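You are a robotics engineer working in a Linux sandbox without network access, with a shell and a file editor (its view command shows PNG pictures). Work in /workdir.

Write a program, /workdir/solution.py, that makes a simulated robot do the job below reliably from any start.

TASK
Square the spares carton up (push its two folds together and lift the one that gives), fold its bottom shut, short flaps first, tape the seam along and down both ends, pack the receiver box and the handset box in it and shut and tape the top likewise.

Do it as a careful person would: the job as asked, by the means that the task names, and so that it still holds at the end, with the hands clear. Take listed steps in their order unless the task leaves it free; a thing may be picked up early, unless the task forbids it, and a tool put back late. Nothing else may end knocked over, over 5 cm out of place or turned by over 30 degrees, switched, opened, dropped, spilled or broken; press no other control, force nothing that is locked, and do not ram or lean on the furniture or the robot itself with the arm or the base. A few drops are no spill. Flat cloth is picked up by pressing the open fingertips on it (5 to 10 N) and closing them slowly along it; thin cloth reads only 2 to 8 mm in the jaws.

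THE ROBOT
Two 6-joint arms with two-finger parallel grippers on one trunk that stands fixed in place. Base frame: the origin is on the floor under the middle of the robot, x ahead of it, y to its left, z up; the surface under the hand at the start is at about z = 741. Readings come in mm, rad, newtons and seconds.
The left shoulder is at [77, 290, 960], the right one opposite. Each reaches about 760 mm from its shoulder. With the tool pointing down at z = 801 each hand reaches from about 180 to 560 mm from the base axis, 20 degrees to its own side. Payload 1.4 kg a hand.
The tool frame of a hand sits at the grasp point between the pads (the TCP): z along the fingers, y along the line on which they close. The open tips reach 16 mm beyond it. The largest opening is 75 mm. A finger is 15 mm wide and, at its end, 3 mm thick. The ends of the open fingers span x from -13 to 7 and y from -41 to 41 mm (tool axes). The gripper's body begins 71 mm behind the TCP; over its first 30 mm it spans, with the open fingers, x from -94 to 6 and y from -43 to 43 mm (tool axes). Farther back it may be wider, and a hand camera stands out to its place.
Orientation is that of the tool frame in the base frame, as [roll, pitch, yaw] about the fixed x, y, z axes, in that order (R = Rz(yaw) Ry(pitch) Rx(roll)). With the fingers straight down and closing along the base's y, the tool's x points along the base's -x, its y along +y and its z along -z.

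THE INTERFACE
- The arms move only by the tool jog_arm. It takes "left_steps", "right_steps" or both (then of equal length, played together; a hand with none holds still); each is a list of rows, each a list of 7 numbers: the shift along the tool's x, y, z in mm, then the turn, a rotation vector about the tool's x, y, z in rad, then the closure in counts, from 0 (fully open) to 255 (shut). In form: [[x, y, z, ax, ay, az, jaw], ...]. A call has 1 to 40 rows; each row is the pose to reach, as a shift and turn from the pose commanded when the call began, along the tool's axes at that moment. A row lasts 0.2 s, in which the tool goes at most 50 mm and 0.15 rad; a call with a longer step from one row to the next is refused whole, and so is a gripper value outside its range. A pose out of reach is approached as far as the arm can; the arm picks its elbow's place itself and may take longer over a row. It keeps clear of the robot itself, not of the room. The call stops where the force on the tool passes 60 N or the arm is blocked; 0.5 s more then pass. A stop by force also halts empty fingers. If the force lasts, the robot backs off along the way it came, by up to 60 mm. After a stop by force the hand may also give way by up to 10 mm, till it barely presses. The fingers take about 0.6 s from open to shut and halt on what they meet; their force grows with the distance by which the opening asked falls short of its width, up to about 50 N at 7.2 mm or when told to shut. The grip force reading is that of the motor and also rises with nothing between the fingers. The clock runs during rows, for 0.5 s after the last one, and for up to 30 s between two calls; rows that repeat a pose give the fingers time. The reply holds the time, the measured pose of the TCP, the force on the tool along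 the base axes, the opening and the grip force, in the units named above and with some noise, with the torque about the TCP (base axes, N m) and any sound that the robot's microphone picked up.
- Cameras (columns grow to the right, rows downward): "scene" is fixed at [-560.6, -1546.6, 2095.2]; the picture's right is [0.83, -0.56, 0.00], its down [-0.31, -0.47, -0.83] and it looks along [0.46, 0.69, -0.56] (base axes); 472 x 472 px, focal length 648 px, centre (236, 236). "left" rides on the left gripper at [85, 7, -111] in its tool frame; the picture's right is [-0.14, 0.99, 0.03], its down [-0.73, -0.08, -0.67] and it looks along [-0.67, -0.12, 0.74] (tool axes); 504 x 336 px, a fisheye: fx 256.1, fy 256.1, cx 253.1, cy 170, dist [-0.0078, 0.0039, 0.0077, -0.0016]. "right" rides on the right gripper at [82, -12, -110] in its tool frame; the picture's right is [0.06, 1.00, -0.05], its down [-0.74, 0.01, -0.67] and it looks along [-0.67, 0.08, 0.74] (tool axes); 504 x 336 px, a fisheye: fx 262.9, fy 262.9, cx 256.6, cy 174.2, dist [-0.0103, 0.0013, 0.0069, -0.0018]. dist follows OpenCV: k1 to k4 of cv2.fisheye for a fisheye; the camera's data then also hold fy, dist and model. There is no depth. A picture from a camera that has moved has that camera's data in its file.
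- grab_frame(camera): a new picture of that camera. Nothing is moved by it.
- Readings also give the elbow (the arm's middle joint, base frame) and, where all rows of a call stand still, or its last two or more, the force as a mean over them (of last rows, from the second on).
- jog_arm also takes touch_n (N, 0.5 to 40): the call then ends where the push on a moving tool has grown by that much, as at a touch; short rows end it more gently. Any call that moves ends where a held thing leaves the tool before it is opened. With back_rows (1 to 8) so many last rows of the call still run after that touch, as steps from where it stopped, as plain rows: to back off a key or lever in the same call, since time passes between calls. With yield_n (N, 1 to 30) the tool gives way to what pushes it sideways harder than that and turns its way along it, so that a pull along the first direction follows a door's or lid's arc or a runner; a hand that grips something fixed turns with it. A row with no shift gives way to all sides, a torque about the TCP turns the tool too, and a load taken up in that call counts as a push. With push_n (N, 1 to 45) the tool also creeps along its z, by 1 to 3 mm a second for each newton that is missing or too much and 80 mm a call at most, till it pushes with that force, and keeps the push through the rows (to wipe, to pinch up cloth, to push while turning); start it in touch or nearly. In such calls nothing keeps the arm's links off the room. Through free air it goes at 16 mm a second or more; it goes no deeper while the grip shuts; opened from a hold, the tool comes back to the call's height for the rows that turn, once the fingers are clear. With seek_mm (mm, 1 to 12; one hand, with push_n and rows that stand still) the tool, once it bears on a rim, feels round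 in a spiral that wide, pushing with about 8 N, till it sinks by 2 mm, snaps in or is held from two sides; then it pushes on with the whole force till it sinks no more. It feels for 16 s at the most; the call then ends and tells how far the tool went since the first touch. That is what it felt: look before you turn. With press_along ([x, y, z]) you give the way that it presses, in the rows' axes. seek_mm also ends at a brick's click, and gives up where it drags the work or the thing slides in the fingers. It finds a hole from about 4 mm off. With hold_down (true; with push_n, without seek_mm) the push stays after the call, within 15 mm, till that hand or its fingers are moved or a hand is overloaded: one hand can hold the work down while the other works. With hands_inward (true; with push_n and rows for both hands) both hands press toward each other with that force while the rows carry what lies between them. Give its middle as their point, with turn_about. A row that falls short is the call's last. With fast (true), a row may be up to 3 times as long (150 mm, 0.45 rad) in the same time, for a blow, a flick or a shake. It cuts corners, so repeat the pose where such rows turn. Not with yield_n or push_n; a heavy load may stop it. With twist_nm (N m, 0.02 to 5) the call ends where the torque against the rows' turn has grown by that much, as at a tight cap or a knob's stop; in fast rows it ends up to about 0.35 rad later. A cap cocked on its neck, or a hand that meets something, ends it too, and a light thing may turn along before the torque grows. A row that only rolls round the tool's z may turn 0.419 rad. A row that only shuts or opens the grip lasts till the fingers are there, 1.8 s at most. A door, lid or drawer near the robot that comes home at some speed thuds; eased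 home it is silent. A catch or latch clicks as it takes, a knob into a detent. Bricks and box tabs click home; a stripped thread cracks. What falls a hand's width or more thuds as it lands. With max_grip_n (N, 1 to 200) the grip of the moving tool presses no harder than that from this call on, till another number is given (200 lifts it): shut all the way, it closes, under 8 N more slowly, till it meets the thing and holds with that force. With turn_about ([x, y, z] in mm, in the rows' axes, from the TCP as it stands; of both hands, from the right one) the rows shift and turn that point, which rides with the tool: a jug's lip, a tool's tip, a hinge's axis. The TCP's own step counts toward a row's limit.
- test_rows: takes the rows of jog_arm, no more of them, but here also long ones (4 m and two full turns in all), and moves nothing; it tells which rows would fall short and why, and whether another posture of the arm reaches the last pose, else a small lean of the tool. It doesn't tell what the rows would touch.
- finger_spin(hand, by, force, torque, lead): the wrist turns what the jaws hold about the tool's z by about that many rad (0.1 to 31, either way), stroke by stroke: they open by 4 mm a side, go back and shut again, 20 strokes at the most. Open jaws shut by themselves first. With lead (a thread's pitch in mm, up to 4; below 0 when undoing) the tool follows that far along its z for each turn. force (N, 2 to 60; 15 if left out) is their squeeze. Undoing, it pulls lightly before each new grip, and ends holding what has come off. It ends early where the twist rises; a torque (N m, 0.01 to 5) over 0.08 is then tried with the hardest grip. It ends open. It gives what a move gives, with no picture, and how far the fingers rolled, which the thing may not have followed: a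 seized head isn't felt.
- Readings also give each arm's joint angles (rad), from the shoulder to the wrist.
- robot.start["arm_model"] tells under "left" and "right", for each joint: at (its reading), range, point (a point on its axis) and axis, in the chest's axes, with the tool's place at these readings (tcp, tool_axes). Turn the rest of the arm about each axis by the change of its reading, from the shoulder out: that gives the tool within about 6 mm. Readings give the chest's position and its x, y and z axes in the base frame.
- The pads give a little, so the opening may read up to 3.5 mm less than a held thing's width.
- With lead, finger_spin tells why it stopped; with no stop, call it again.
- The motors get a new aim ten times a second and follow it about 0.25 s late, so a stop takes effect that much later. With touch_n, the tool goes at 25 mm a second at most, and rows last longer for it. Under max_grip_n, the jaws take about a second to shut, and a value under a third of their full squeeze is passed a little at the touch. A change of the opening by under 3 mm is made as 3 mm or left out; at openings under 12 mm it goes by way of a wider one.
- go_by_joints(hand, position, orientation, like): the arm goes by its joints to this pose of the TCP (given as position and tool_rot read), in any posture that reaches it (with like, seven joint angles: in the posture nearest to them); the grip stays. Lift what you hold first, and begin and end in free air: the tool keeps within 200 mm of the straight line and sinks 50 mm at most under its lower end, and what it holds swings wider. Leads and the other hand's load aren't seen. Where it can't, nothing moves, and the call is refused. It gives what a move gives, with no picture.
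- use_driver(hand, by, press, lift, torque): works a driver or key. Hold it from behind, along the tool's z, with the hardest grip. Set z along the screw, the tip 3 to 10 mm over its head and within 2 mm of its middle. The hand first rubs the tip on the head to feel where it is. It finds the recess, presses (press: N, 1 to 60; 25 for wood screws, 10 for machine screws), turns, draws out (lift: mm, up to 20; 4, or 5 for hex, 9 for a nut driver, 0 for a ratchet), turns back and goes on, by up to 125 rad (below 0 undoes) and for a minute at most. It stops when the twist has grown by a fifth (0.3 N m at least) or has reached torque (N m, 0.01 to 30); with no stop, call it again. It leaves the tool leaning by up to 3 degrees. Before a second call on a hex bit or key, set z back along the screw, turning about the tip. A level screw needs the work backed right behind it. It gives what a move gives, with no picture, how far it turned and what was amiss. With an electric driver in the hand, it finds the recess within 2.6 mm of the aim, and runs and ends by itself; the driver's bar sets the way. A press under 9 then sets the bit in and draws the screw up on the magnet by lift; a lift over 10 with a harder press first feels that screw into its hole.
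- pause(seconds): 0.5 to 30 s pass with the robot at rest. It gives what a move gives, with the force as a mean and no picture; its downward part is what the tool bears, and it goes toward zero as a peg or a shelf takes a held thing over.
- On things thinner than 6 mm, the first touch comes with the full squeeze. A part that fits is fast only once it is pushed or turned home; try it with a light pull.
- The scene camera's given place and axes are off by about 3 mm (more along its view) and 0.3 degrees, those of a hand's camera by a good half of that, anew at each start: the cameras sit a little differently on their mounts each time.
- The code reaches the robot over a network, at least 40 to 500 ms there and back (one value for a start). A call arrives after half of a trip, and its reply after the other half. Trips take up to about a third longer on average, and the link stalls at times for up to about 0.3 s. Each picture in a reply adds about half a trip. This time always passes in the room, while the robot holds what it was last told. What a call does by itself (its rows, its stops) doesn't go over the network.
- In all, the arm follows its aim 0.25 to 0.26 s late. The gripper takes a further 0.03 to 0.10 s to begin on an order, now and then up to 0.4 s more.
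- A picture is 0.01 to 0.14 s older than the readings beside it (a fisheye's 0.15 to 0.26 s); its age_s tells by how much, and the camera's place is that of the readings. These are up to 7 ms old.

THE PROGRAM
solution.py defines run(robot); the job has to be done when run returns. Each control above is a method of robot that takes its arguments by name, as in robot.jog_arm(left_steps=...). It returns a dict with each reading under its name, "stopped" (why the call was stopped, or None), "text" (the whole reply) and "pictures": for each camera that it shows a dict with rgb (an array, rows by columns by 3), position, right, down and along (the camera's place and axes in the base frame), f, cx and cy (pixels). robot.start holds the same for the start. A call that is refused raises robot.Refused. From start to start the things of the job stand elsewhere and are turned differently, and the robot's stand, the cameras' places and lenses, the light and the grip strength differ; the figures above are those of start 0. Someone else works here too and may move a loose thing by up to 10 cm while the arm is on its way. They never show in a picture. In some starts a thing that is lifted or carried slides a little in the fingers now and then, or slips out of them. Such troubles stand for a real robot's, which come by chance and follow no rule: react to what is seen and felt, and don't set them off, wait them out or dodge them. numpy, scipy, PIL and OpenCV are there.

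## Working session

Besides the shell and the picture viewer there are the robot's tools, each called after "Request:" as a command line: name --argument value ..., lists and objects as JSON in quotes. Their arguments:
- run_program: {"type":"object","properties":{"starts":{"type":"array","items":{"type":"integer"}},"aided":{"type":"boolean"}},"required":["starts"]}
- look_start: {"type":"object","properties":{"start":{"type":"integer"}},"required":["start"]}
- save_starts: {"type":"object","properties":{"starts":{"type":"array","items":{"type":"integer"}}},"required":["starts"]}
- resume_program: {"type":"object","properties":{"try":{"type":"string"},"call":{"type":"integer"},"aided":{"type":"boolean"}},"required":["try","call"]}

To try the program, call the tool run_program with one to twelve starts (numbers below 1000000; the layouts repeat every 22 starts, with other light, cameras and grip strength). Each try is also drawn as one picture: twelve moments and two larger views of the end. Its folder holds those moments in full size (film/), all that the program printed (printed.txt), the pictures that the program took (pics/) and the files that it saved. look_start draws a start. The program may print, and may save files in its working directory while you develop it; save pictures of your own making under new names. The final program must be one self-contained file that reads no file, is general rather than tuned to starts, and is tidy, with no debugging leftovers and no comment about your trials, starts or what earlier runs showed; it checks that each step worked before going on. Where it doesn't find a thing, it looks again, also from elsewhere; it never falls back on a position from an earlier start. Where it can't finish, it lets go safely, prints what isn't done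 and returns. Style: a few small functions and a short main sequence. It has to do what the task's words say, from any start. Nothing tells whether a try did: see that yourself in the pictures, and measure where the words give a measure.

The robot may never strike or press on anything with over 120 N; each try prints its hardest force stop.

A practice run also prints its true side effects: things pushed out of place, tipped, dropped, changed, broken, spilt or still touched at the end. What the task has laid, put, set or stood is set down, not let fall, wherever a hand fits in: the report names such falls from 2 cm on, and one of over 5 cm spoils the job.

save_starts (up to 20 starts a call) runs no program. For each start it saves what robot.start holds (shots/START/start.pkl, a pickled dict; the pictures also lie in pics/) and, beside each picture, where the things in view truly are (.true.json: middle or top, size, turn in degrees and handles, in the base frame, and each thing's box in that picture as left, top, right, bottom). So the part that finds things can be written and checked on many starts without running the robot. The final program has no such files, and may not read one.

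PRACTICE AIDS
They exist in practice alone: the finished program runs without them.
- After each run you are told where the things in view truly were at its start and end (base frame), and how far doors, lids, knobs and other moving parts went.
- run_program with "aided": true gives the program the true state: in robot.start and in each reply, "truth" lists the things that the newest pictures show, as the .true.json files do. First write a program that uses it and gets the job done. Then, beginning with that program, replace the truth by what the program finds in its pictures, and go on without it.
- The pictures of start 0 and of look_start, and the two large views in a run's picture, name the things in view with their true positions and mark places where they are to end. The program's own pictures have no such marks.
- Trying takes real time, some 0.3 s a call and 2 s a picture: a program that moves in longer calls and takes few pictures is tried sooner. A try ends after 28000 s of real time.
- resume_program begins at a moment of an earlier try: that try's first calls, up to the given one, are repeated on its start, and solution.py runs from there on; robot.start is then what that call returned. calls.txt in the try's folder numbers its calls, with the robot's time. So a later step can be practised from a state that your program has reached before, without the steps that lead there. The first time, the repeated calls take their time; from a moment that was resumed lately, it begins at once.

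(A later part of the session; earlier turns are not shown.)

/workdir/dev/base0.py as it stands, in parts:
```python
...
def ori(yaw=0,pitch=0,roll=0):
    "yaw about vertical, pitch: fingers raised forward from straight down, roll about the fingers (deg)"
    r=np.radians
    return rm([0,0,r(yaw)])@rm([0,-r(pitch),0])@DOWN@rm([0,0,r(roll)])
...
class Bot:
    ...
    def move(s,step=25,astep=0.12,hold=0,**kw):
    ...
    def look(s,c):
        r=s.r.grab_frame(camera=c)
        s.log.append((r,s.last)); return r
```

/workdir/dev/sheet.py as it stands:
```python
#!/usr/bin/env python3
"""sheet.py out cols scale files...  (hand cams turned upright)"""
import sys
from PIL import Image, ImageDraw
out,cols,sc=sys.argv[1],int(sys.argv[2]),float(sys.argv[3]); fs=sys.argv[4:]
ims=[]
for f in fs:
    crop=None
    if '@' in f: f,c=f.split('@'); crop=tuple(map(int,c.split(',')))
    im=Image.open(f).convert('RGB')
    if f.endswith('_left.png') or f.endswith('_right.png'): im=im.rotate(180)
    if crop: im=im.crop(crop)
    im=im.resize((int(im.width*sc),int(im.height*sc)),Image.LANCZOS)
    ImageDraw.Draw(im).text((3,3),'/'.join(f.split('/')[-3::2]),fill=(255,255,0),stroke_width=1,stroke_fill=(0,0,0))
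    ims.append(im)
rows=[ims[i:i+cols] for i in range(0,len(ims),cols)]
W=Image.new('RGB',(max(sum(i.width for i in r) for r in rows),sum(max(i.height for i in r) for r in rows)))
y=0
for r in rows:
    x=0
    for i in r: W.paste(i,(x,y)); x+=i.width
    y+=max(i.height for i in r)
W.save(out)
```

Request:
run_program --starts '[0]' --aided true

```text
start 0: the program ran to its end; ended at 51 s after 37 calls; force stops 0; side effects: none; picture: runs/004_start0/film.png
truly, at the start (base frame, mm): spares carton middle [463.0, -87.0, 743.0], turned -50.0 degrees; receiver box middle [378.0, 126.0, 759.0], turned 130.0 degrees; spares carton inside top [429.0, -115.0, 814.0], turned -50.0 degrees; handset box middle [335.0, 259.0, 756.0], turned -109.0 degrees; spares carton left wall middle [444.0, -64.0, 749.0], turned to 2.0 degrees (shut 90.0, open 0.0); blue tape gun middle [470.0, -513.0, 770.0], turned 56.0 degrees; spares carton left top flap middle [507.0, -11.0, 749.0], turned to 0.0 degrees (shut 90.0, open 0.0); spares carton left bottom flap middle [381.0, -117.0, 749.0], turned to 0.0 degrees (shut 90.0, open 0.0); spares carton front top flap middle [530.0, -32.0, 743.0], turned to 0.0 degrees (shut 90.0, open 0.0); spares carton front bottom flap middle [397.0, -142.0, 743.0], turned to 0.0 degrees (shut 90.0, open 0.0); spares carton back bottom flap middle [487.0, -250.0, 751.0], turned to 0.0 degrees (shut 90.0, open 0.0)
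truly, at the end (base frame, mm): spares carton middle [467.0, -86.0, 743.0], turned -52.0 degrees; receiver box middle [378.0, 126.0, 759.0], turned 130.0 degrees; spares carton inside top [432.0, -114.0, 814.0], turned -52.0 degrees; handset box middle [335.0, 259.0, 756.0], turned -109.0 degrees; spares carton left bottom flap middle [383.0, -113.0, 749.0], turned to 0.0 degrees (shut 90.0, open 0.0); spares carton front bottom flap middle [399.0, -139.0, 743.0], turned to 0.0 degrees (shut 90.0, open 0.0); spares carton left wall middle [448.0, -62.0, 749.0], turned to 2.0 degrees (shut 90.0, open 0.0); spares carton left top flap middle [514.0, -12.0, 749.0], turned to 0.0 degrees (shut 90.0, open 0.0); spares carton front top flap middle [535.0, -33.0, 743.0], turned to 0.0 degrees (shut 90.0, open 0.0); spares carton back bottom flap middle [484.0, -250.0, 751.0], turned to 0.0 degrees (shut 90.0, open 0.0); spares carton back wall middle [552.0, -197.0, 751.0], turned to 178.0 degrees (shut 90.0, open 0.0); spares carton right bottom flap middle [506.0, -271.0, 745.0], turned to -0.0 degrees (shut 90.0, open 0.0); spares carton back top flap middle [621.0, -144.0, 751.0], turned to 0.0 degrees (shut 90.0, open 0.0); blue tape gun middle [478.0, -518.0, 770.0], turned 60.0 degrees
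truly, parts that move: spares carton left wall turns from 90 (shut) to 0 (open) degrees: 2 at the start, 2 to 2 on the way, 2 at the end; spares carton left top flap turns from 90 (shut) to 0 (open) degrees: 0 at the start, 0 to 0 on the way, 0 at the end; spares carton left bottom flap turns from 90 (shut) to 0 (open) degrees: 0 at the start, 0 to 0 on the way, 0 at the end; spares carton front top flap turns from 90 (shut) to 0 (open) degrees: 0 at the start, 0 to 0 on the way, 0 at the end; spares carton front bottom flap turns from 90 (shut) to 0 (open) degrees: 0 at the start, 0 to 0 on the way, 0 at the end; spares carton back bottom flap turns from 90 (shut) to 0 (open) degrees: 0 at the start, 0 to 0 on the way, 0 at the end; spares carton back wall turns from 90 (shut) to 0 (open) degrees: 178 at the start, 178 to 178 on the way, 178 at the end; spares carton back top flap turns from 90 (shut) to 0 (open) degrees: 0 at the start, 0 to 0 on the way, 0 at the end
.53  0.39] F [-7.7, 1.7, 1.8] q [-0.154, 1.012, 0.0, 1.075, 0.871, 1.571, 1.587] []
right t 11.8 cmd [ 470. -385.  770.] err [ 3.4 10.2 -1.1] [1.28 0.25 0.72] F [3.7, 1.3, 0.4] q [-0.188, 0.67, 0.0, 1.812, 0.319, 1.541, -0.019] []
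right t 13.6 cmd [ 480. -385.  770.] err [-1.4  4.4 -0.7] [1.25 0.73 0.71] F [1.4, 0.2, -0.2] q [-0.185, 0.543, 0.0, 2.281, -0.452, 1.539, -0.176] []
right t 15.8 cmd [ 520. -420.  850.] err [0.8 3.7 4.9] [ 0.34 -0.52 -0.12] F [-8.2, 2.0, -0.2] q [-0.232, 0.878, 0.0, 1.051, 1.03, 1.553, -0.229] []
right t 17.4 cmd [ 580. -440.  830.] err [2.  1.1 8. ] [-0.42 -0.43  0.41] F [-4.4, 1.9, 1.0] q [-0.264, 0.913, 0.0, 1.089, 0.696, 1.534, -0.091] []
right t 20.0 cmd [ 590. -500.  830.] err [1.3 1.9 4.5] [-0.15 -0.29 -0.34] F [-6.8, 2.2, 0.1] q [-0.307, 0.967, 0.0, 1.028, 0.707, 1.518, -0.99] []
right t 21.6 cmd [ 590. -490.  780.] err [  8.7 -13.3  13. ] [-1.68 -2.61 -1.02] F [5.4, -4.1, 3.0] q [-0.295, 0.974, 0.0, 1.23, 0.45, 1.541, -1.321] []
right t 24.3 cmd [ 500. -400.  900.] err [ 1.8 -1.3 -3.7] [0.32 0.02 0.15] F [-3.9, -0.9, -1.3] q [-0.213, 0.497, 0.0, 1.552, 0.658, 1.548, -0.209] []
right t 27.5 cmd [ 560. -150.  950.] err [ 1.7 -2.3  6.2] [-0.14 -0.47 -0.51] F [1.9, 0.9, 1.0] q [0.218, 0.335, 0.0, 1.861, -0.089, 1.318, -0.155] []
right t 29.7 cmd [ 650.  -60. 1000.] err [ 0.8 -2.   7.2] [ 0.35 -0.66 -0.65] F [-8.2, -2.6, -2.8] q [0.312, 0.778, 0.0, 0.963, 0.372, 1.25, -0.192] []
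right t 33.7 cmd [ 700. -400. 1100.] err [0.  1.1 5.2] [-0.2  -0.7   0.44] F [-7.0, 2.1, -3.4] q [-0.197, 0.728, 0.0, 0.805, 0.384, 1.377, -0.072] []
right t 38.2 cmd [ 350. -200.  950.] err [4.1 0.5 1.2] [ 0.46 -0.14 -0.16] F [3.9, -0.8, 0.7] q [0.201, -0.03, 0.0, 1.986, 0.885, 1.124, -0.948] []
right t 39.8 cmd [ 350. -100.  950.] err [ 3.1 -1.8  5.3] [-0.27 -0.76 -0.32] F [1.2, 0.4, 1.8] q [0.391, -0.014, 0.0, 2.046, 0.607, 0.941, -0.84] []
left t 41.5 cmd [400.  80. 930.] err [-1.8 -1.4  2.2] [-0.38 -0.4  -0.02] F [-5.2, 2.3, -1.7] q [0.524, 0.686, 0.0, 1.093, 1.354, 1.567, 0.524] []
left t 45.5 cmd [400.  80. 930.] err [-0.1  2.4 -4.2] [0.4  0.49 0.7 ] F [3.0, -2.5, 0.7] q [0.656, 0.651, 0.0, 1.176, 1.326, 1.571, -0.902] []
left t 51.0 cmd [400. 100. 930.] err [-0.6 -0.2 -3.8] [ 0.39  0.63 -0.51] F [-0.3, 0.0, -0.5] q [0.429, 0.557, 0.0, 1.326, 1.272, 1.573, 1.206] []
left hand would fall short: row 2, 3, 4, 5, 6, 7 (row 2: joint 4 at its end (1 is at the shoulder); short by 25.0 mm and 0.0 rad; no clear posture reaches the last pose from here)
```

```bash
cd /workdir; P=runs/004_start0/pics; F=($(ls $P/*.png | tail -n +4)); dev/sheet.py v/a.png 3 1.2 ${F[@]:0:9};  dev/sheet.py v/b.png 3 1.2 ${F[@]:10:9}
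```

```text
(no output)
```

View /workdir/v/a.png

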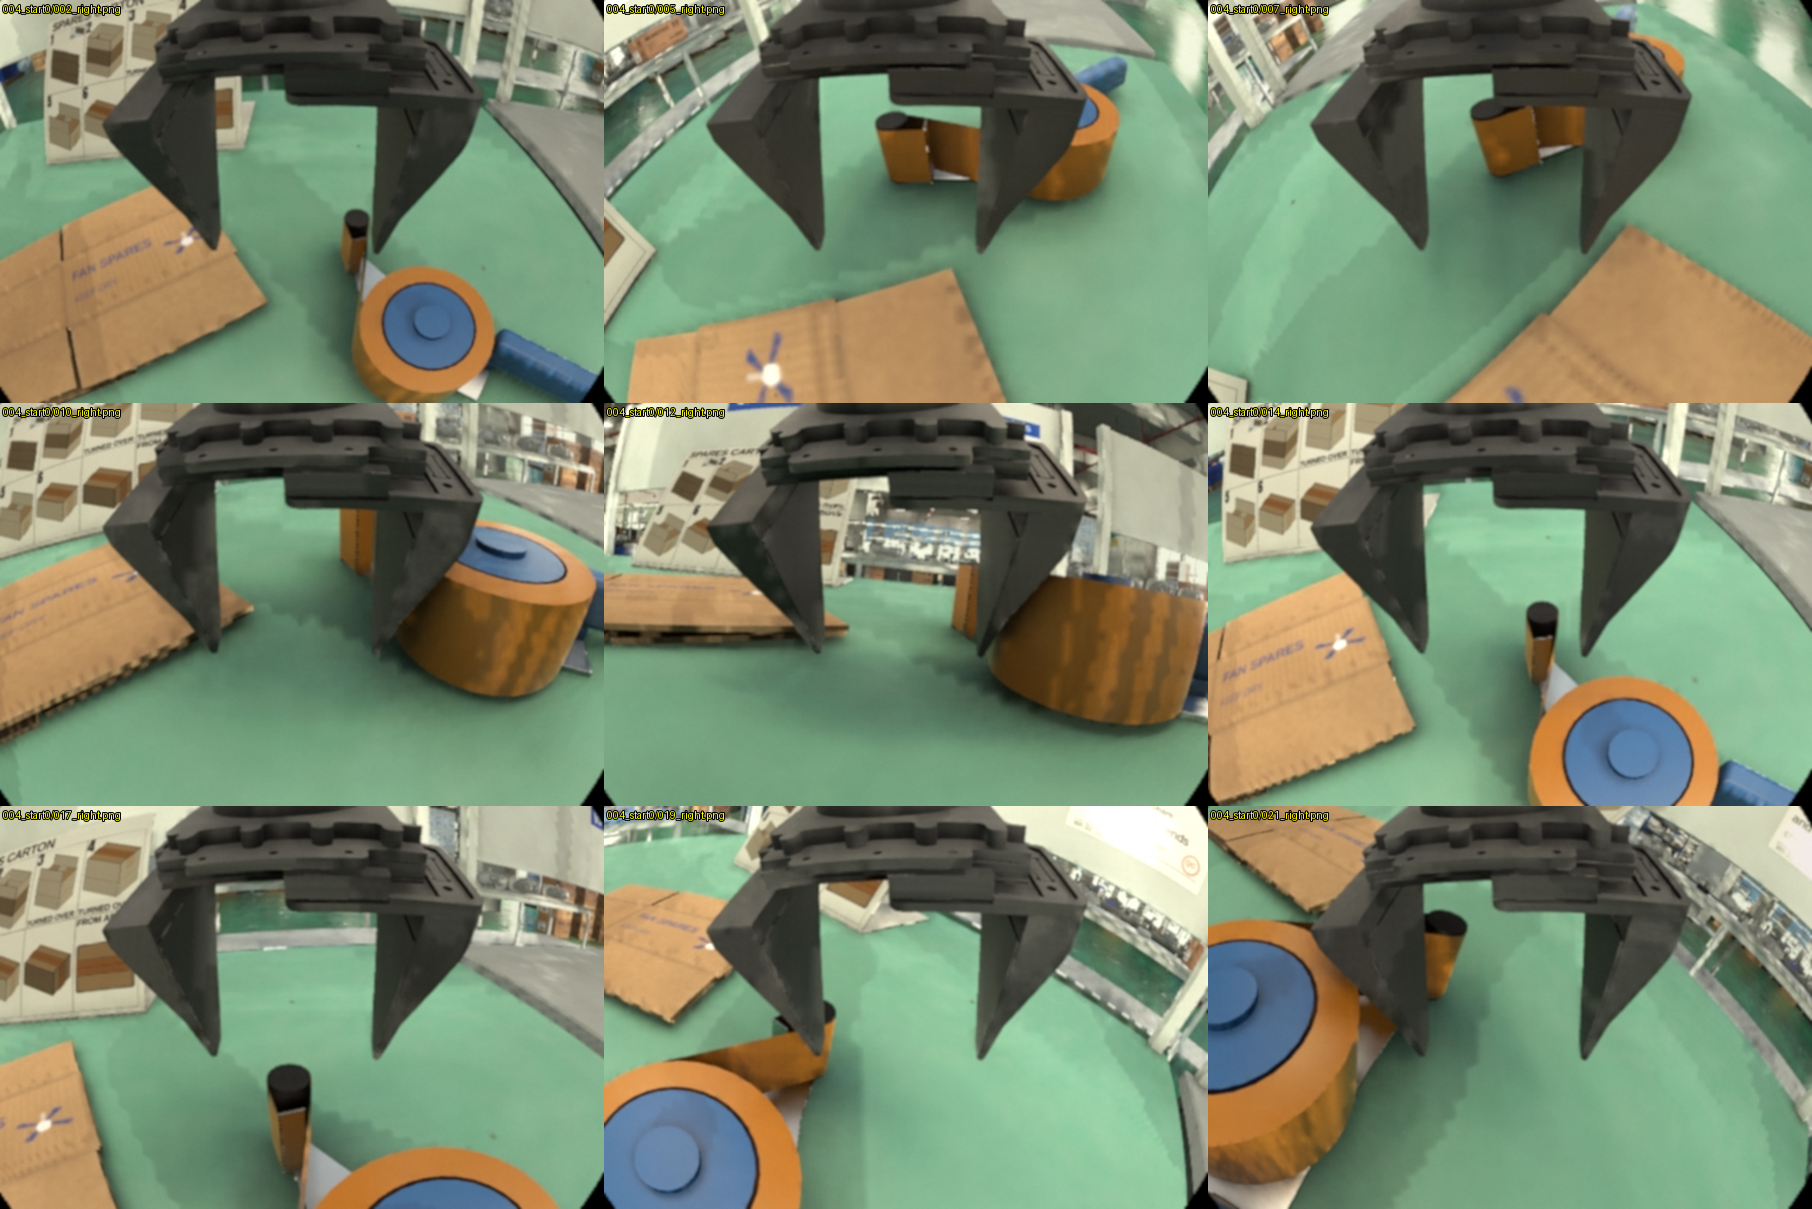

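View /workdir/v/b.png

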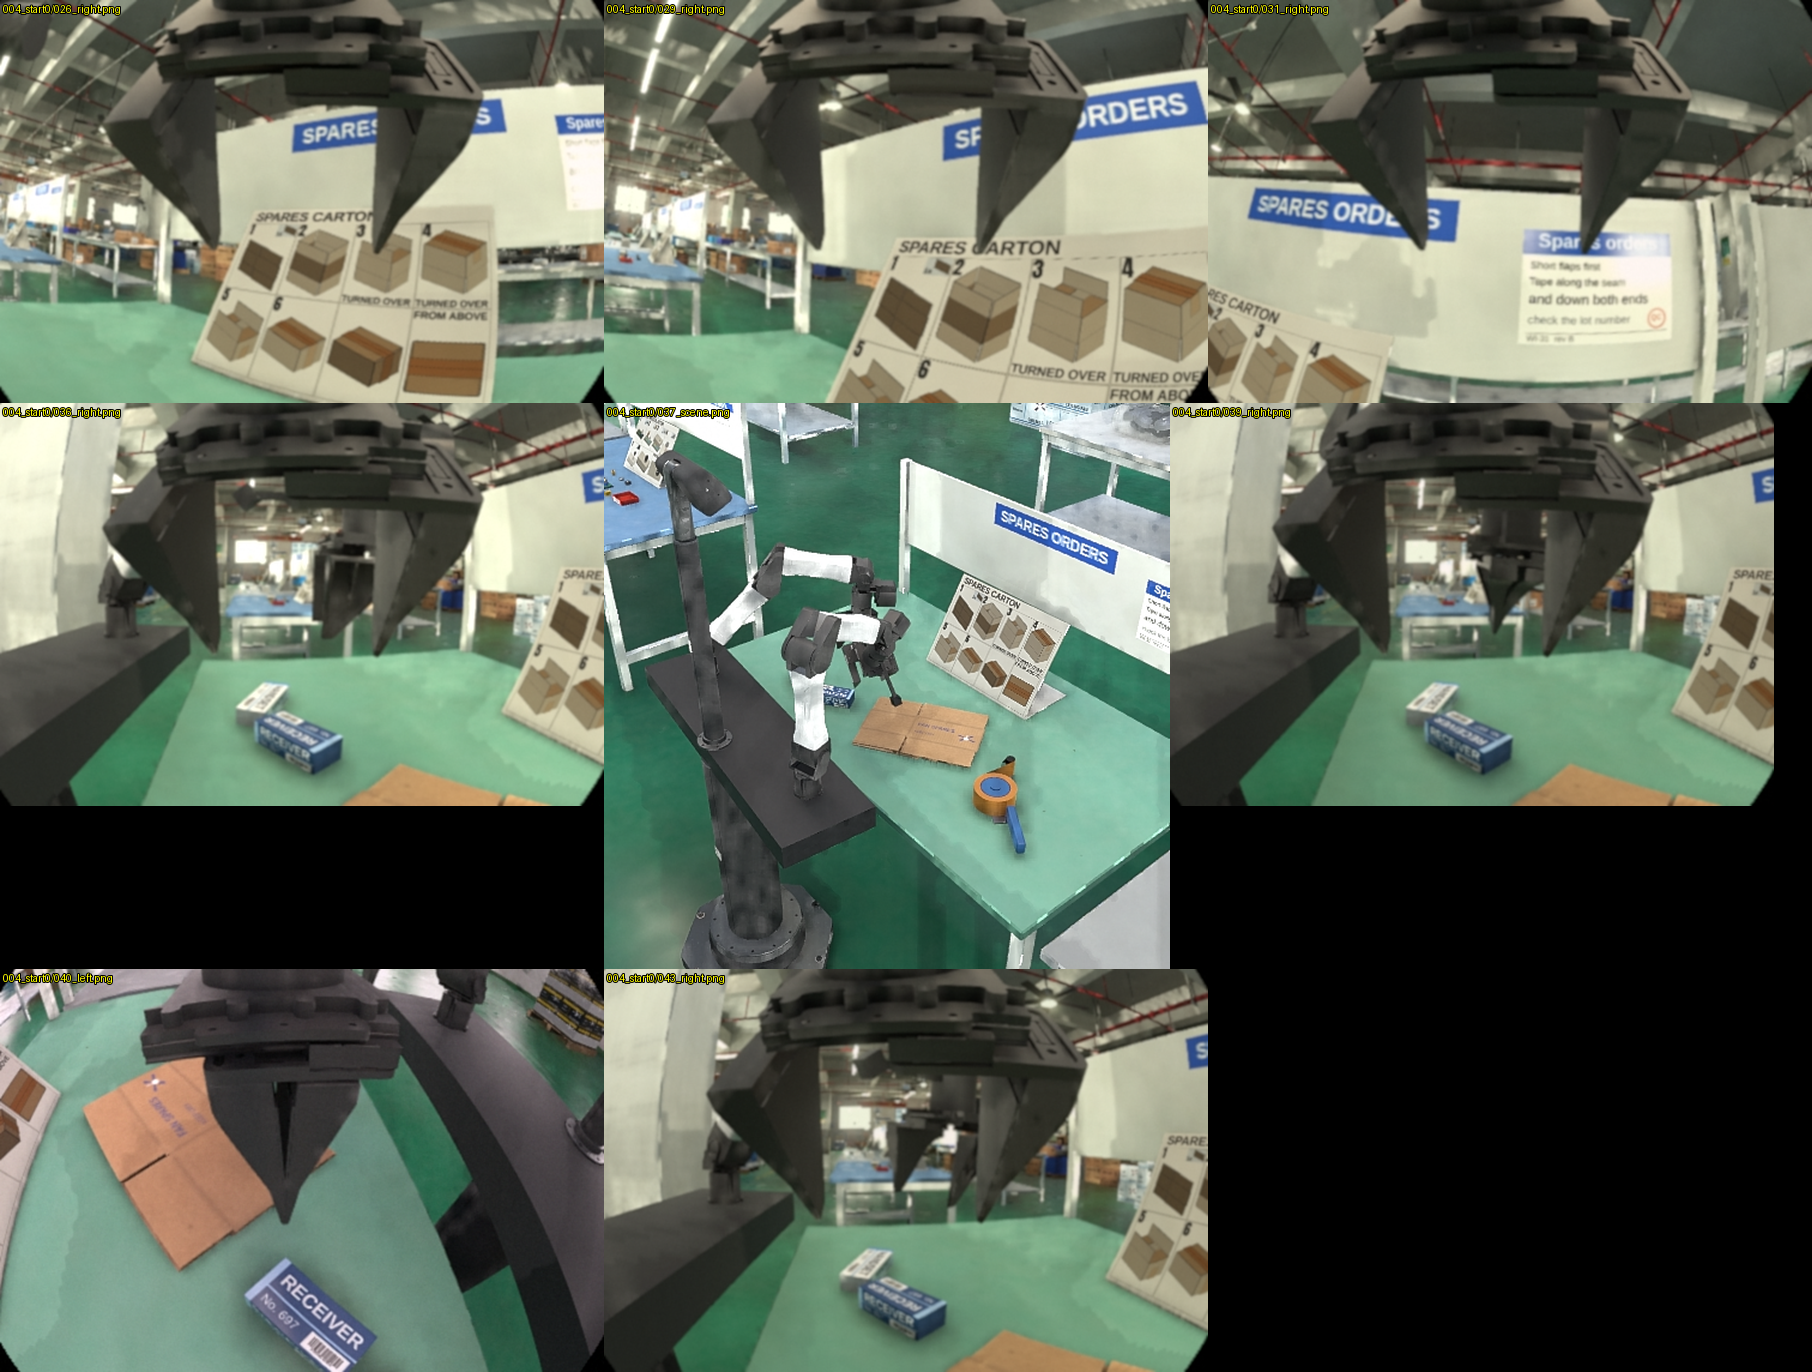

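```bash
cd /workdir; cat > dev/cam.py <<'EOF'
import numpy as np, cv2, json, glob, pickle
def project(c,P):
    d=np.asarray(P,float)-np.asarray(c['position'])
    x,y,z=d@np.asarray(c['right']),d@np.asarray(c['down']),d@np.asarray(c['along'])
    if c.get('model')=='fisheye':
        r=np.hypot(x,y)+1e-9; t=np.arctan2(r,z); k=c['dist']
        s=t*(1+k[0]*t**2+k[1]*t**4+k[2]*t**6+k[3]*t**8)/r
        return np.stack([c['cx']+c['f']*x*s,c['cy']+c['fy']*y*s],-1)
    return np.stack([c['cx']+c['f']*x/z,c['cy']+c['f']*y/z],-1)
def ray(c,uv):
    uv=np.asarray(uv,float)
    x=(uv[...,0]-c['cx'])/c['f']; y=(uv[...,1]-c['cy'])/c.get('fy',c['f']); z=np.ones_like(x)
    if c.get('model')=='fisheye':
        rd=np.hypot(x,y)+1e-9; t=rd.copy(); k=c['dist']
        for _ in range(8): t=rd/(1+k[0]*t**2+k[1]*t**4+k[2]*t**6+k[3]*t**8)
        x,y,z=x/rd*np.sin(t),y/rd*np.sin(t),np.cos(t)
    d=x[...,None]*np.asarray(c['right'])+y[...,None]*np.asarray(c['down'])+z[...,None]*np.asarray(c['along'])
    return d/np.linalg.norm(d,axis=-1,keepdims=True)
def load(png):
    c=json.load(open(png[:-4]+'.json')); c['rgb']=cv2.imread(png)[...,::-1].copy()
    for k in ('position','right','down','along'): c[k]=np.array(c[k])
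    return c
def truth(i):
    T={}
    for f in glob.glob(f'/workdir/shots/{i}/pics/*.true.json'):
        for t in json.load(open(f))['things']: T[t['name']]=t
    return T
def start(i): return pickle.load(open(f'/workdir/shots/{i}/start.pkl','rb'))
def ortho(c,o,ex,ey,w,h,s):
    u,v=np.meshgrid((np.arange(w)-w/2)/s,(h/2-np.arange(h))/s)
    uv=(project(c,np.array(o)+u[...,None]*np.array(ex)+v[...,None]*np.array(ey))-0.5).astype(np.float32)
    return cv2.remap(c['rgb'],uv[...,0],uv[...,1],cv2.INTER_CUBIC)
def save(f,rgb): cv2.imwrite(f,np.ascontiguousarray(rgb[...,::-1]))
EOF
cd dev; python3 -c "
from cam import *
out=[]
for i in [4,9,16,19]:
    t=truth(i)['blue tape gun']; c=start(i)['pictures']['scene' if i!=19 else 'right']
    a=np.radians(t['yaw']); ex=np.array([np.cos(a),np.sin(a),0]); ey=np.array([-np.sin(a),np.cos(a),0])
    o=np.array(t['centre'])+[0,0,25]
    im=ortho(c,o,ex,ey,760,400,2)
    for x in range(-150,151,50): cv2.line(im,(380+2*x,0),(380+2*x,400),(255,255,255),1)
    for y in range(-50,51,50): cv2.line(im,(0,200+2*y),(760,200+2*y),(255,255,255),1)
    h=np.array(t['handles'][0])-o; print(h@ex,h@ey)
    out.append(im)
top=np.vstack([np.hstack(out[:2]),np.hstack(out[2:])])
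cr=[]
for n,(x,y) in [('005',(260,125)),('007',(255,120)),('017',(245,260)),('014',(280,200))]:
    im=load(f'../runs/004_start0/pics/{n}_right.png')['rgb'][::-1,::-1]
    cr.append(cv2.resize((255*(im[y-50:y+50,x-47:x+48]/255.)**.6).astype(np.uint8),None,fx=4,fy=4,interpolation=cv2.INTER_CUBIC))
save('../v/a.png',np.vstack([top,np.hstack(cr)]))
"
```

```text
-93.45417687977252 -16.47169765762457
-94.07623467231029 -16.572931843231732
-93.66941929095995 -18.16700001910992
-93.64133684682592 -16.742163347049324
```

View /workdir/v/a.png

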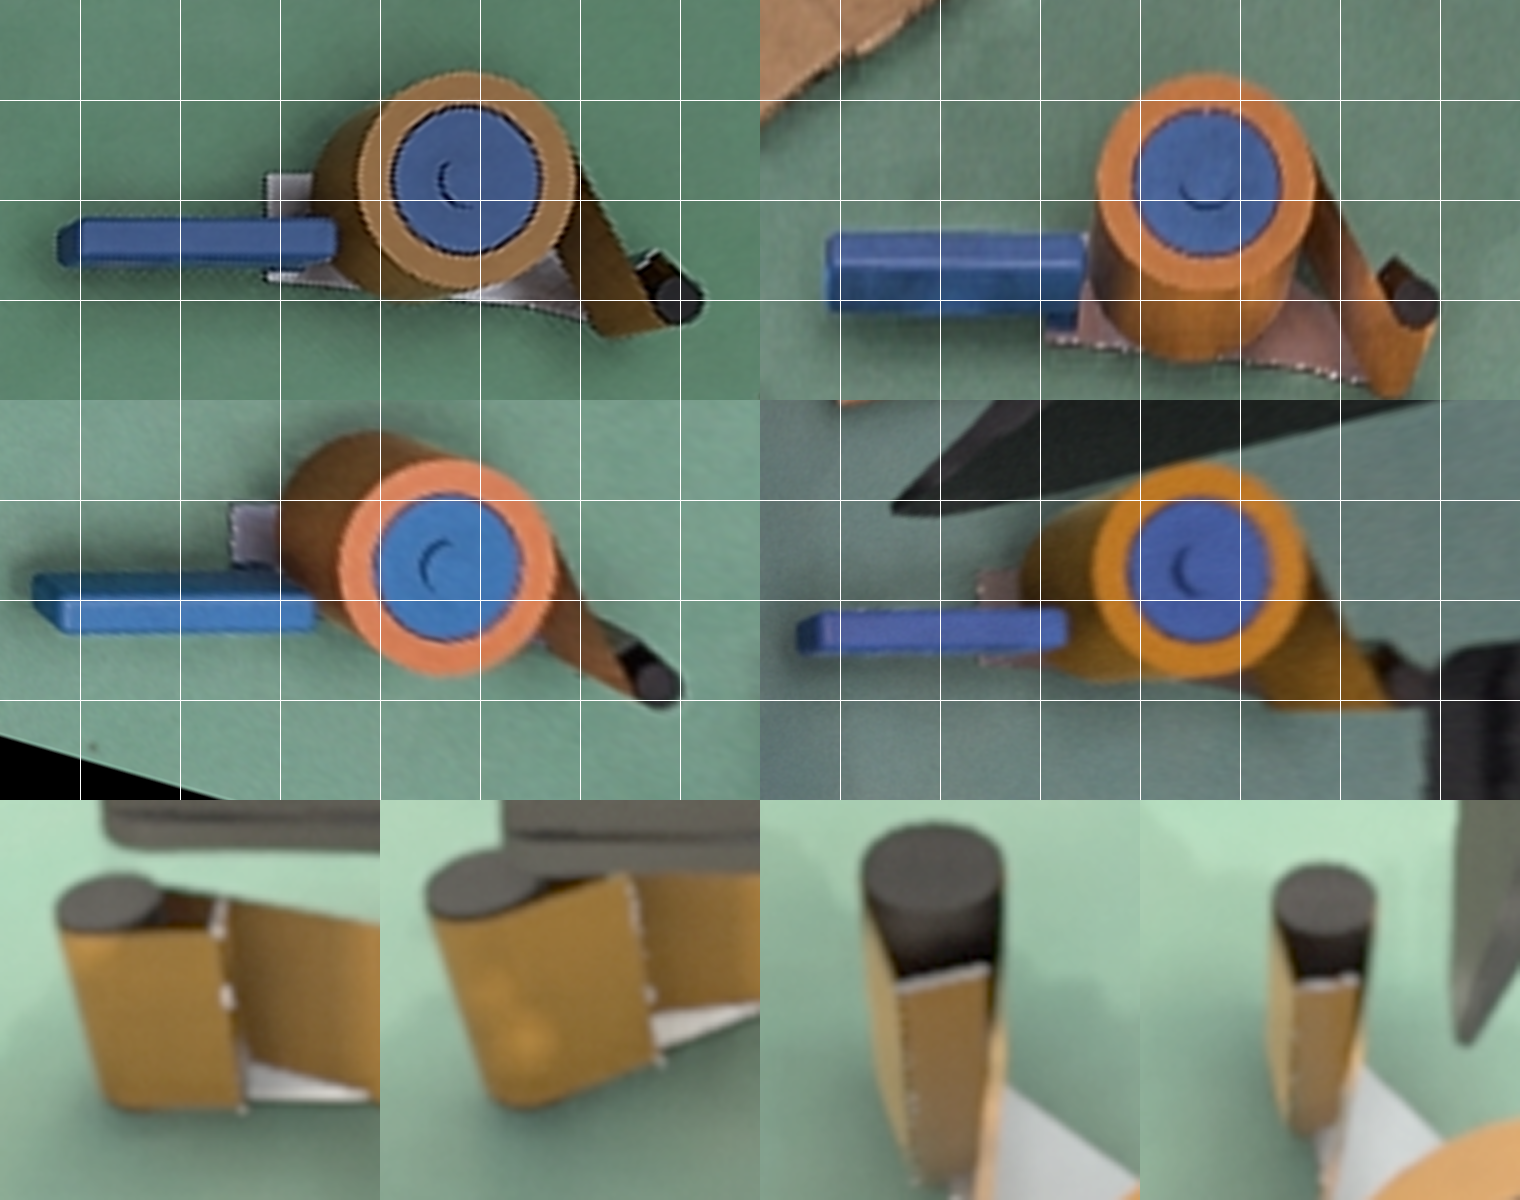

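```bash
cd /workdir/dev && cat >> base0.py <<'EOF'
Z=np.array([0,0,1.])
def tr(r): return {t['name']:t for t in r.get('truth',[])}
def show(r):
    o=[]
    for n,t in tr(r).items():
        n=n.replace('spares carton','c').replace(' flap','').replace('bottom','B').replace('top','T')
        if 'now' in t: o.append(f"{n[2:]}={t['now']:.0f}")
        elif n in('c','blue tape gun'): o.append(f"{n[-3:]}{t['centre']} y{t['yaw']} t{t['tilt']}")
    print('    ',' '.join(sorted(o)))
EOF
cat base0.py > ../solution.py; cat >> ../solution.py <<'EOF'
def run(robot):
    b=Bot(robot)
    c=tr(robot.start)['spares carton']; a=c['yaw']; u=np.array([np.cos(np.radians(a)),np.sin(np.radians(a)),0])
    o=np.array(c['centre']); o[2]=c['foot_top_z'][0]
    RL=ori(a,50,-90); RR=ori(a,-25)
    tip=np.array([0,0,16.])
    b.move(left=(o-u*125+Z*60-RL@tip,RL,255),right=(o+u*265+Z*60-RR@tip,RR,70))
    b.move(left=(o-u*125+Z*20-RL@tip,RL),right=(o+u*265+Z*20-RR@tip,RR))
    for z in (10,5,0,-5,-10):
        b.move(left=(o-u*125+Z*z-RL@tip,RL),right=(o+u*265+Z*z-RR@tip,RR),hold=2)
    b.look('left'); b.look('right')
    b.move(left=(o-u*100-Z*2-RL@tip,RL),right=(o+u*235-Z*2-RR@tip,RR),step=5); show(b.last)
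    b.look('scene')
    for ang in (10,20,30,45,60,75,90):
        t=np.radians(ang)
        b.move(right=(o+u*(85+140*np.cos(t))+Z*(140*np.sin(t)-15)-RR@tip,RR),step=5); show(b.last)
        if ang in(30,90): show(b.look('scene'))
    b.look('left'); b.look('right')
EOF
```

```text
(no output)
```

Request:
run_program --starts '[18]' --aided true

```text
start 18: the program ran to its end; ended at 30 s after 22 calls; force stops 0; side effects: sp carton right is still touched; sp carton left is still touched; picture: runs/005_start18/film.png
truly, at the start (base frame, mm): spares carton middle [400.0, -87.0, 737.0], turned -86.0 degrees; receiver box middle [541.0, 118.0, 754.0], turned 78.0 degrees; spares carton inside top [355.0, -90.0, 808.0], turned -86.0 degrees; handset box middle [370.0, 162.0, 751.0], turned 178.0 degrees; spares carton back wall middle [408.0, -227.0, 745.0], turned to 178.0 degrees (shut 90.0, open 0.0); spares carton back bottom flap middle [322.0, -232.0, 745.0], turned to 0.0 degrees (shut 90.0, open 0.0); spares carton front bottom flap middle [314.0, -93.0, 737.0], turned to 0.0 degrees (shut 90.0, open 0.0); spares carton left wall middle [398.0, -57.0, 743.0], turned to 2.0 degrees (shut 90.0, open 0.0); spares carton left bottom flap middle [316.0, -62.0, 743.0], turned to 0.0 degrees (shut 90.0, open 0.0); spares carton back top flap middle [494.0, -222.0, 745.0], turned to 0.0 degrees (shut 90.0, open 0.0); spares carton front top flap middle [486.0, -82.0, 737.0], turned to 0.0 degrees (shut 90.0, open 0.0); spares carton left top flap middle [480.0, -52.0, 743.0], turned to 0.0 degrees (shut 90.0, open 0.0); carton leaflet middle [798.0, -151.0, 868.0], turned -107.0 degrees
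truly, at the end (base frame, mm): spares carton middle [403.0, -78.0, 738.0], turned -87.0 degrees; receiver box middle [541.0, 118.0, 754.0], turned 78.0 degrees; handset box middle [370.0, 162.0, 751.0], turned 178.0 degrees; spares carton left wall middle [397.0, 31.0, 811.0], turned to 96.4 degrees (shut 90.0, open 0.0); spares carton right wall middle [408.0, -173.0, 808.0], turned to 96.4 degrees (shut 90.0, open 0.0); spares carton left bottom flap middle [314.0, 26.0, 811.0], turned to -0.0 degrees (shut 90.0, open 0.0); spares carton left top flap middle [479.0, 35.0, 811.0], turned to 0.0 degrees (shut 90.0, open 0.0); spares carton right top flap middle [490.0, -168.0, 808.0], turned to -0.0 degrees (shut 90.0, open 0.0); spares carton back wall middle [402.0, -64.0, 881.0], turned to 83.6 degrees (shut 90.0, open 0.0); spares carton right bottom flap middle [326.0, -177.0, 808.0], turned to -0.0 degrees (shut 90.0, open 0.0); spares carton back top flap middle [488.0, -59.0, 881.0], turned to 0.0 degrees (shut 90.0, open 0.0); spares carton front bottom flap middle [317.0, -83.0, 738.0], turned to 0.0 degrees (shut 90.0, open 0.0); spares carton front top flap middle [489.0, -73.0, 738.0], turned to 0.0 degrees (shut 90.0, open 0.0); spares carton back bottom flap middle [316.0, -69.0, 881.0], turned to 0.0 degrees (shut 90.0, open 0.0); carton leaflet middle [798.0, -151.0, 868.0], turned -107.0 degrees; blue tape gun middle [558.0, -539.0, 764.0], turned 61.0 degrees
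truly, parts that move: spares carton back wall turns from 90 (shut) to 0 (open) degrees: 178 at the start, 83.6 to 178 on the way, 83.6 at the end; spares carton back bottom flap turns from 90 (shut) to 0 (open) degrees: 0 at the start, 0 to 0 on the way, 0 at the end; spares carton front bottom flap turns from 90 (shut) to 0 (open) degrees: 0 at the start, 0 to 0 on the way, 0 at the end; spares carton left wall turns from 90 (shut) to 0 (open) degrees: 2 at the start, 2 to 96.4 on the way, 96.4 at the end; spares carton left bottom flap turns from 90 (shut) to 0 (open) degrees: 0 at the start, 0 to 0 on the way, -0 at the end; spares carton back top flap turns from 90 (shut) to 0 (open) degrees: 0 at the start, 0 to 0 on the way, 0 at the end; spares carton front top flap turns from 90 (shut) to 0 (open) degrees: 0 at the start, 0 to 0 on the way, 0 at the end; spares carton left top flap turns from 90 (shut) to 0 (open) degrees: 0 at the start, 0 to 0 on the way, 0 at the end
 737.0] y-86.0 t0 front B=0 front T=0 gun[558.0, -539.0, 764.0] y61.0 t0 left B=0 left T=0 left wall=2 right B=-0 right T=-0
right t 17.9 cmd [ 415.58 -309.77  782.38] err [  8.72 -21.33  -8.28] [-3.93 -2.23 -0.34] F [2.6, -6.5, -0.8] q [-0.344, 0.773, 0.0, 1.735, 0.754, 1.223, 1.134] []
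     back B=0 back T=0 back wall=178 c[400.0, -82.0, 742.0] y-86.0 t3 front B=0 front T=0 gun[558.0, -539.0, 764.0] y61.0 t0 left B=0 left T=0 left wall=2 right B=-0 right T=-0
right t 19.6 cmd [ 414.86 -299.49  804.5 ] err [ 11.54 -27.51  -8.7 ] [-5.31 -2.99 -0.34] F [2.7, -8.0, -1.1] q [-0.326, 0.705, 0.0, 1.742, 0.789, 1.239, 1.154] []
     back B=0 back T=0 back wall=178 c[400.0, -81.0, 749.0] y-86.0 t7 front B=0 front T=0 gun[558.0, -539.0, 764.0] y61.0 t0 left B=0 left T=0 left wall=2 right B=-0 right T=-0
     back B=0 back T=0 back wall=178 c[400.0, -81.0, 749.0] y-86.0 t7 front B=0 front T=0 gun[558.0, -539.0, 764.0] y61.0 t0 left B=0 left T=0 left wall=2 right B=-0 right T=-0
right t 22.1 cmd [ 413.31 -277.29  833.5 ] err [ 18.29 -40.51  -8.8 ] [-8.03 -4.75 -0.57] F [4.1, -12.5, 0.7] q [-0.286, 0.606, 0.0, 1.758, 0.813, 1.272, 1.203] []
     back B=0 back T=0 back wall=178 c[400.0, -78.0, 756.0] y-86.0 t11 front B=0 front T=0 gun[558.0, -539.0, 764.0] y61.0 t0 left B=0 left T=0 left wall=2 right B=-0 right T=-0
right t 24.4 cmd [ 411.28 -248.37  855.74] err [ 13.32 -26.93   1.66] [-5.2  -3.06 -0.91] F [2.6, -9.3, 5.1] q [-0.199, 0.515, 0.0, 1.778, 0.892, 1.227, 1.302] []
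     back B=0 back T=0 back wall=130 c[402.0, -77.0, 737.0] y-86.0 t0 front B=0 front T=0 gun[558.0, -539.0, 764.0] y61.0 t0 left B=-0 left T=0 left wall=50 right B=-0 right T=-0
right t 26.6 cmd [ 408.93 -214.68  869.73] err [ 7.97 -4.12 16.17] [ 1.25 -1.71 -0.95] F [4.6, -5.1, 6.6] q [-0.087, 0.45, 0.0, 1.803, 0.925, 1.115, 1.414] []
     back B=0 back T=0 back wall=102 c[403.0, -78.0, 737.0] y-87.0 t0 front B=0 front T=0 gun[558.0, -539.0, 764.0] y61.0 t0 left B=-0 left T=0 left wall=78 right B=-0 right T=-0
right t 28.9 cmd [ 406.4  -178.54  874.5 ] err [ 8.1   3.34 14.9 ] [ 2.91 -1.56 -0.4 ] F [2.5, -1.4, 5.0] q [0.023, 0.429, 0.0, 1.833, 0.869, 1.086, 1.527] []
     back B=0 back T=0 back wall=84 c[403.0, -78.0, 738.0] y-87.0 t1 front B=0 front T=0 gun[558.0, -539.0, 764.0] y61.0 t0 left B=-0 left T=0 left wall=96 right B=-0 right T=-0
     back B=0 back T=0 back wall=84 c[403.0, -78.0, 738.0] y-87.0 t1 front B=0 front T=0 left B=-0 left T=0 left wall=96 right B=-0 right T=-0 right wall=96
```

```bash
cd /workdir; head -19 runs/005_start18/printed.txt | cut -c1-130; P=runs/005_start18/pics; F=($(ls $P/*.png | tail -n +4)); dev/sheet.py v/a.png 3 1 ${F[@]:2:3} ${F[0]} ${F[1]} ${F[6]}
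```

```text
left t 4.6 cmd [390.43  49.92 805.28] err [1.77 1.68 3.02] [ 0.34 -0.61  0.22] F [1.1, 0.3, -0.2] q [0.314, 0.661, 0.0, 1.972, 0.0
right t 4.6 cmd [ 418.96 -358.1   809.5 ] err [-2.86  1.    1.4 ] [-0.5   0.31  0.87] F [-3.2, 2.1, 0.5] q [-0.424, 0.771, 0.0, 1.
left t 5.7 cmd [390.43  49.92 765.28] err [1.27 1.58 2.22] [ 0.43 -0.31  0.28] F [-0.8, 0.7, 1.9] q [0.316, 0.782, 0.0, 1.972, -0.
right t 5.7 cmd [ 418.96 -358.1   769.5 ] err [ 2.04 -1.1   4.1 ] [-0.84 -0.51  0.73] F [-0.4, 0.1, 1.4] q [-0.424, 0.857, 0.0, 1.
left t 7.0 cmd [390.43  49.92 755.28] err [-0.33  1.88  0.82] [0.52 0.04 0.27] F [-2.2, -0.2, 1.6] q [0.316, 0.815, 0.0, 1.972, -0
right t 7.0 cmd [ 418.96 -358.1   759.5 ] err [ 1.04 -0.5   3.1 ] [-0.8  -0.25  0.74] F [-1.2, 0.2, -0.1] q [-0.424, 0.883, 0.0, 1
left t 8.2 cmd [390.43  49.92 750.28] err [0.57 1.38 2.42] [ 0.42 -0.14  0.27] F [-2.9, 0.8, 1.6] q [0.316, 0.827, 0.0, 1.97, -0.0
right t 8.2 cmd [ 418.96 -358.1   754.5 ] err [ 1.04 -0.9   4.  ] [-0.8  -0.25  0.74] F [-1.3, 0.5, 0.1] q [-0.426, 0.894, 0.0, 1.
left t 9.5 cmd [390.43  49.92 745.28] err [2.07 0.28 6.82] [-0.07 -0.52  0.16] F [-1.8, 0.2, 2.5] q [0.316, 0.836, 0.0, 1.967, -0.
right t 9.5 cmd [ 418.96 -358.1   749.5 ] err [ 0.74 -0.6   3.6 ] [-0.81 -0.15  0.67] F [-1.1, 0.7, 0.1] q [-0.424, 0.908, 0.0, 1.
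left t 10.8 cmd [390.43  49.92 740.28] err [ 4.47 -2.52 10.32] [-0.86 -0.75  0.21] F [-1.8, 0.9, 2.7] q [0.318, 0.848, 0.0, 1.958,
right t 10.8 cmd [ 418.96 -358.1   744.5 ] err [ 0.44 -0.2   6.1 ] [-0.59 -0.02  0.66] F [-1.1, 1.1, 3.1] q [-0.426, 0.915, 0.0, 1
left t 12.1 cmd [390.43  49.92 735.28] err [ 5.47 -4.12 15.02] [-1.55 -0.8   0.09] F [-2.3, 0.8, 6.3] q [0.316, 0.857, 0.0, 1.953,
right t 12.1 cmd [ 418.96 -358.1   739.5 ] err [ 0.64  0.5  10.7 ] [-0.01 -0.19  0.39] F [-2.9, 0.8, 5.2] q [-0.428, 0.918, 0.0, 1
left t 14.6 cmd [392.17  24.98 743.28] err [0.13 1.22 5.42] [-0.38 -0.2  -0.13] F [-0.8, 0.1, 3.3] q [0.372, 0.866, 0.0, 1.934, -0
right t 14.6 cmd [ 416.86 -328.17  747.5 ] err [  5.84 -11.13   3.5 ] [-1.6  -1.14 -0.27] F [3.0, -3.8, 0.7] q [-0.377, 0.869, 0.0
     back B=0 back T=0 back wall=178 c[400.0, -87.0, 737.0] y-86.0 t0 front B=0 front T=0 gun[558.0, -539.0, 764.0] y61.0 t0 left 
right t 16.3 cmd [ 416.02 -316.08  758.81] err [  6.48 -17.42  -6.31] [-2.79 -1.49 -0.48] F [1.2, -5.3, -1.4] q [-0.358, 0.843, 0.
     back B=0 back T=0 back wall=178 c[400.0, -83.0, 737.0] y-86.0 t0 front B=0 front T=0 gun[558.0, -539.0, 764.0] y61.0 t0 left 
```

View /workdir/v/a.png

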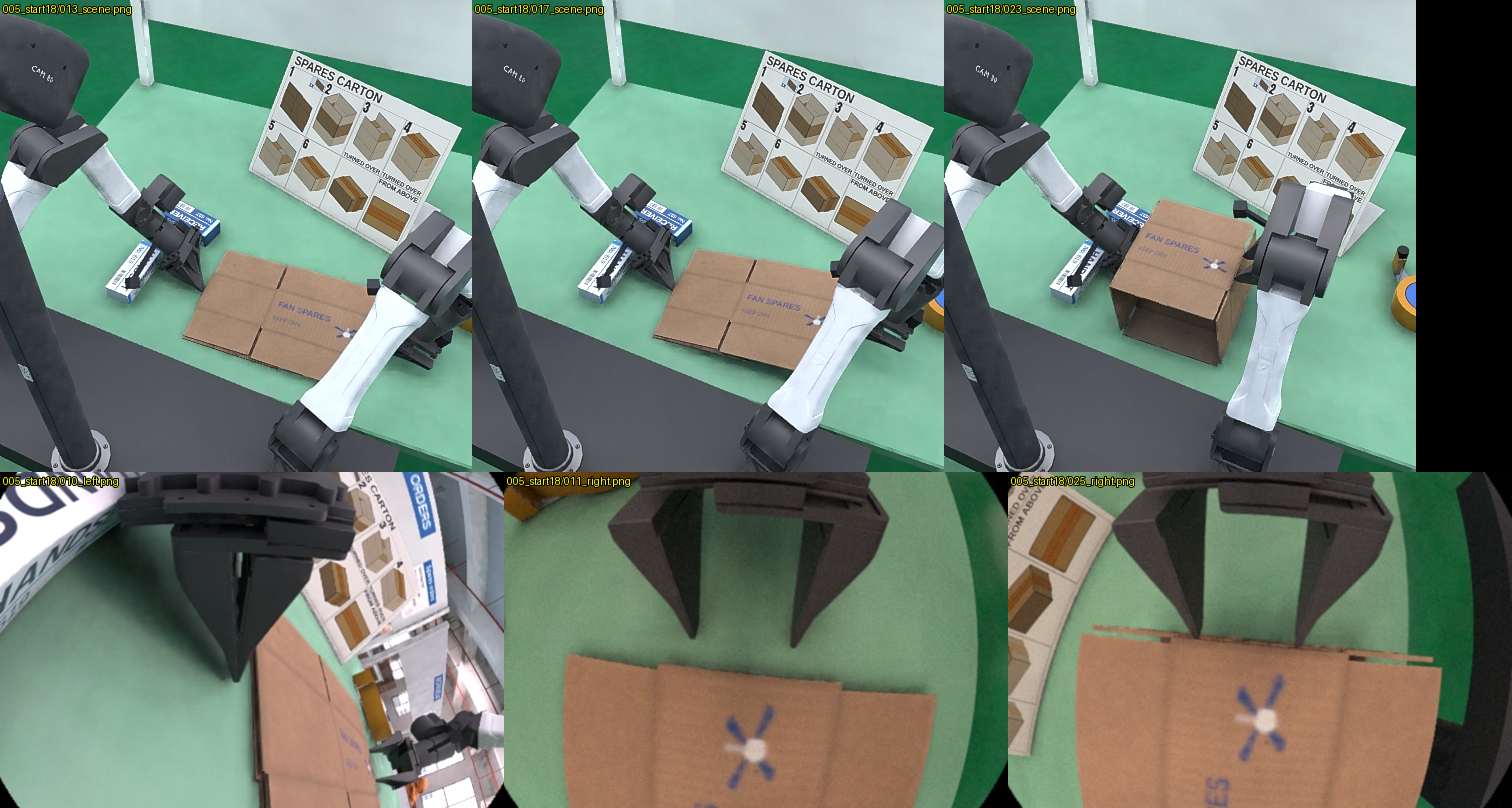

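```bash
cd /workdir/dev && cat base0.py > ../solution.py; cat >> ../solution.py <<'EOF'
def run(robot):
    b=Bot(robot)
    a=-86; u=np.array([np.cos(np.radians(a)),np.sin(np.radians(a)),0])
    o=np.array([400,-87,735.])
    RL=ori(a,50,-90); RR=ori(a,-25)
    tip=np.array([0,0,16.])
    b.cmd={'left':(o-u*100-Z*2-RL@tip,RL),'right':(o+u*85+Z*125-RR@tip,RR)}; b.jaw={'left':255,'right':70}
    def arc(ang):
        t=np.radians(ang)
        b.move(right=(o+u*(88+140*np.cos(t))+Z*(140*np.sin(t)-12)-RR@tip,RR),step=8); show(b.last)
    for ang in (75,60,45): arc(ang)
    show(robot.pause(seconds=5)); show(robot.pause(seconds=25))
    for ang in (60,80,100,115,100,80,60): arc(ang)
    show(robot.pause(seconds=5)); show(robot.pause(seconds=25))
    show(b.look('scene'))
EOF
```

```text
(no output)
```

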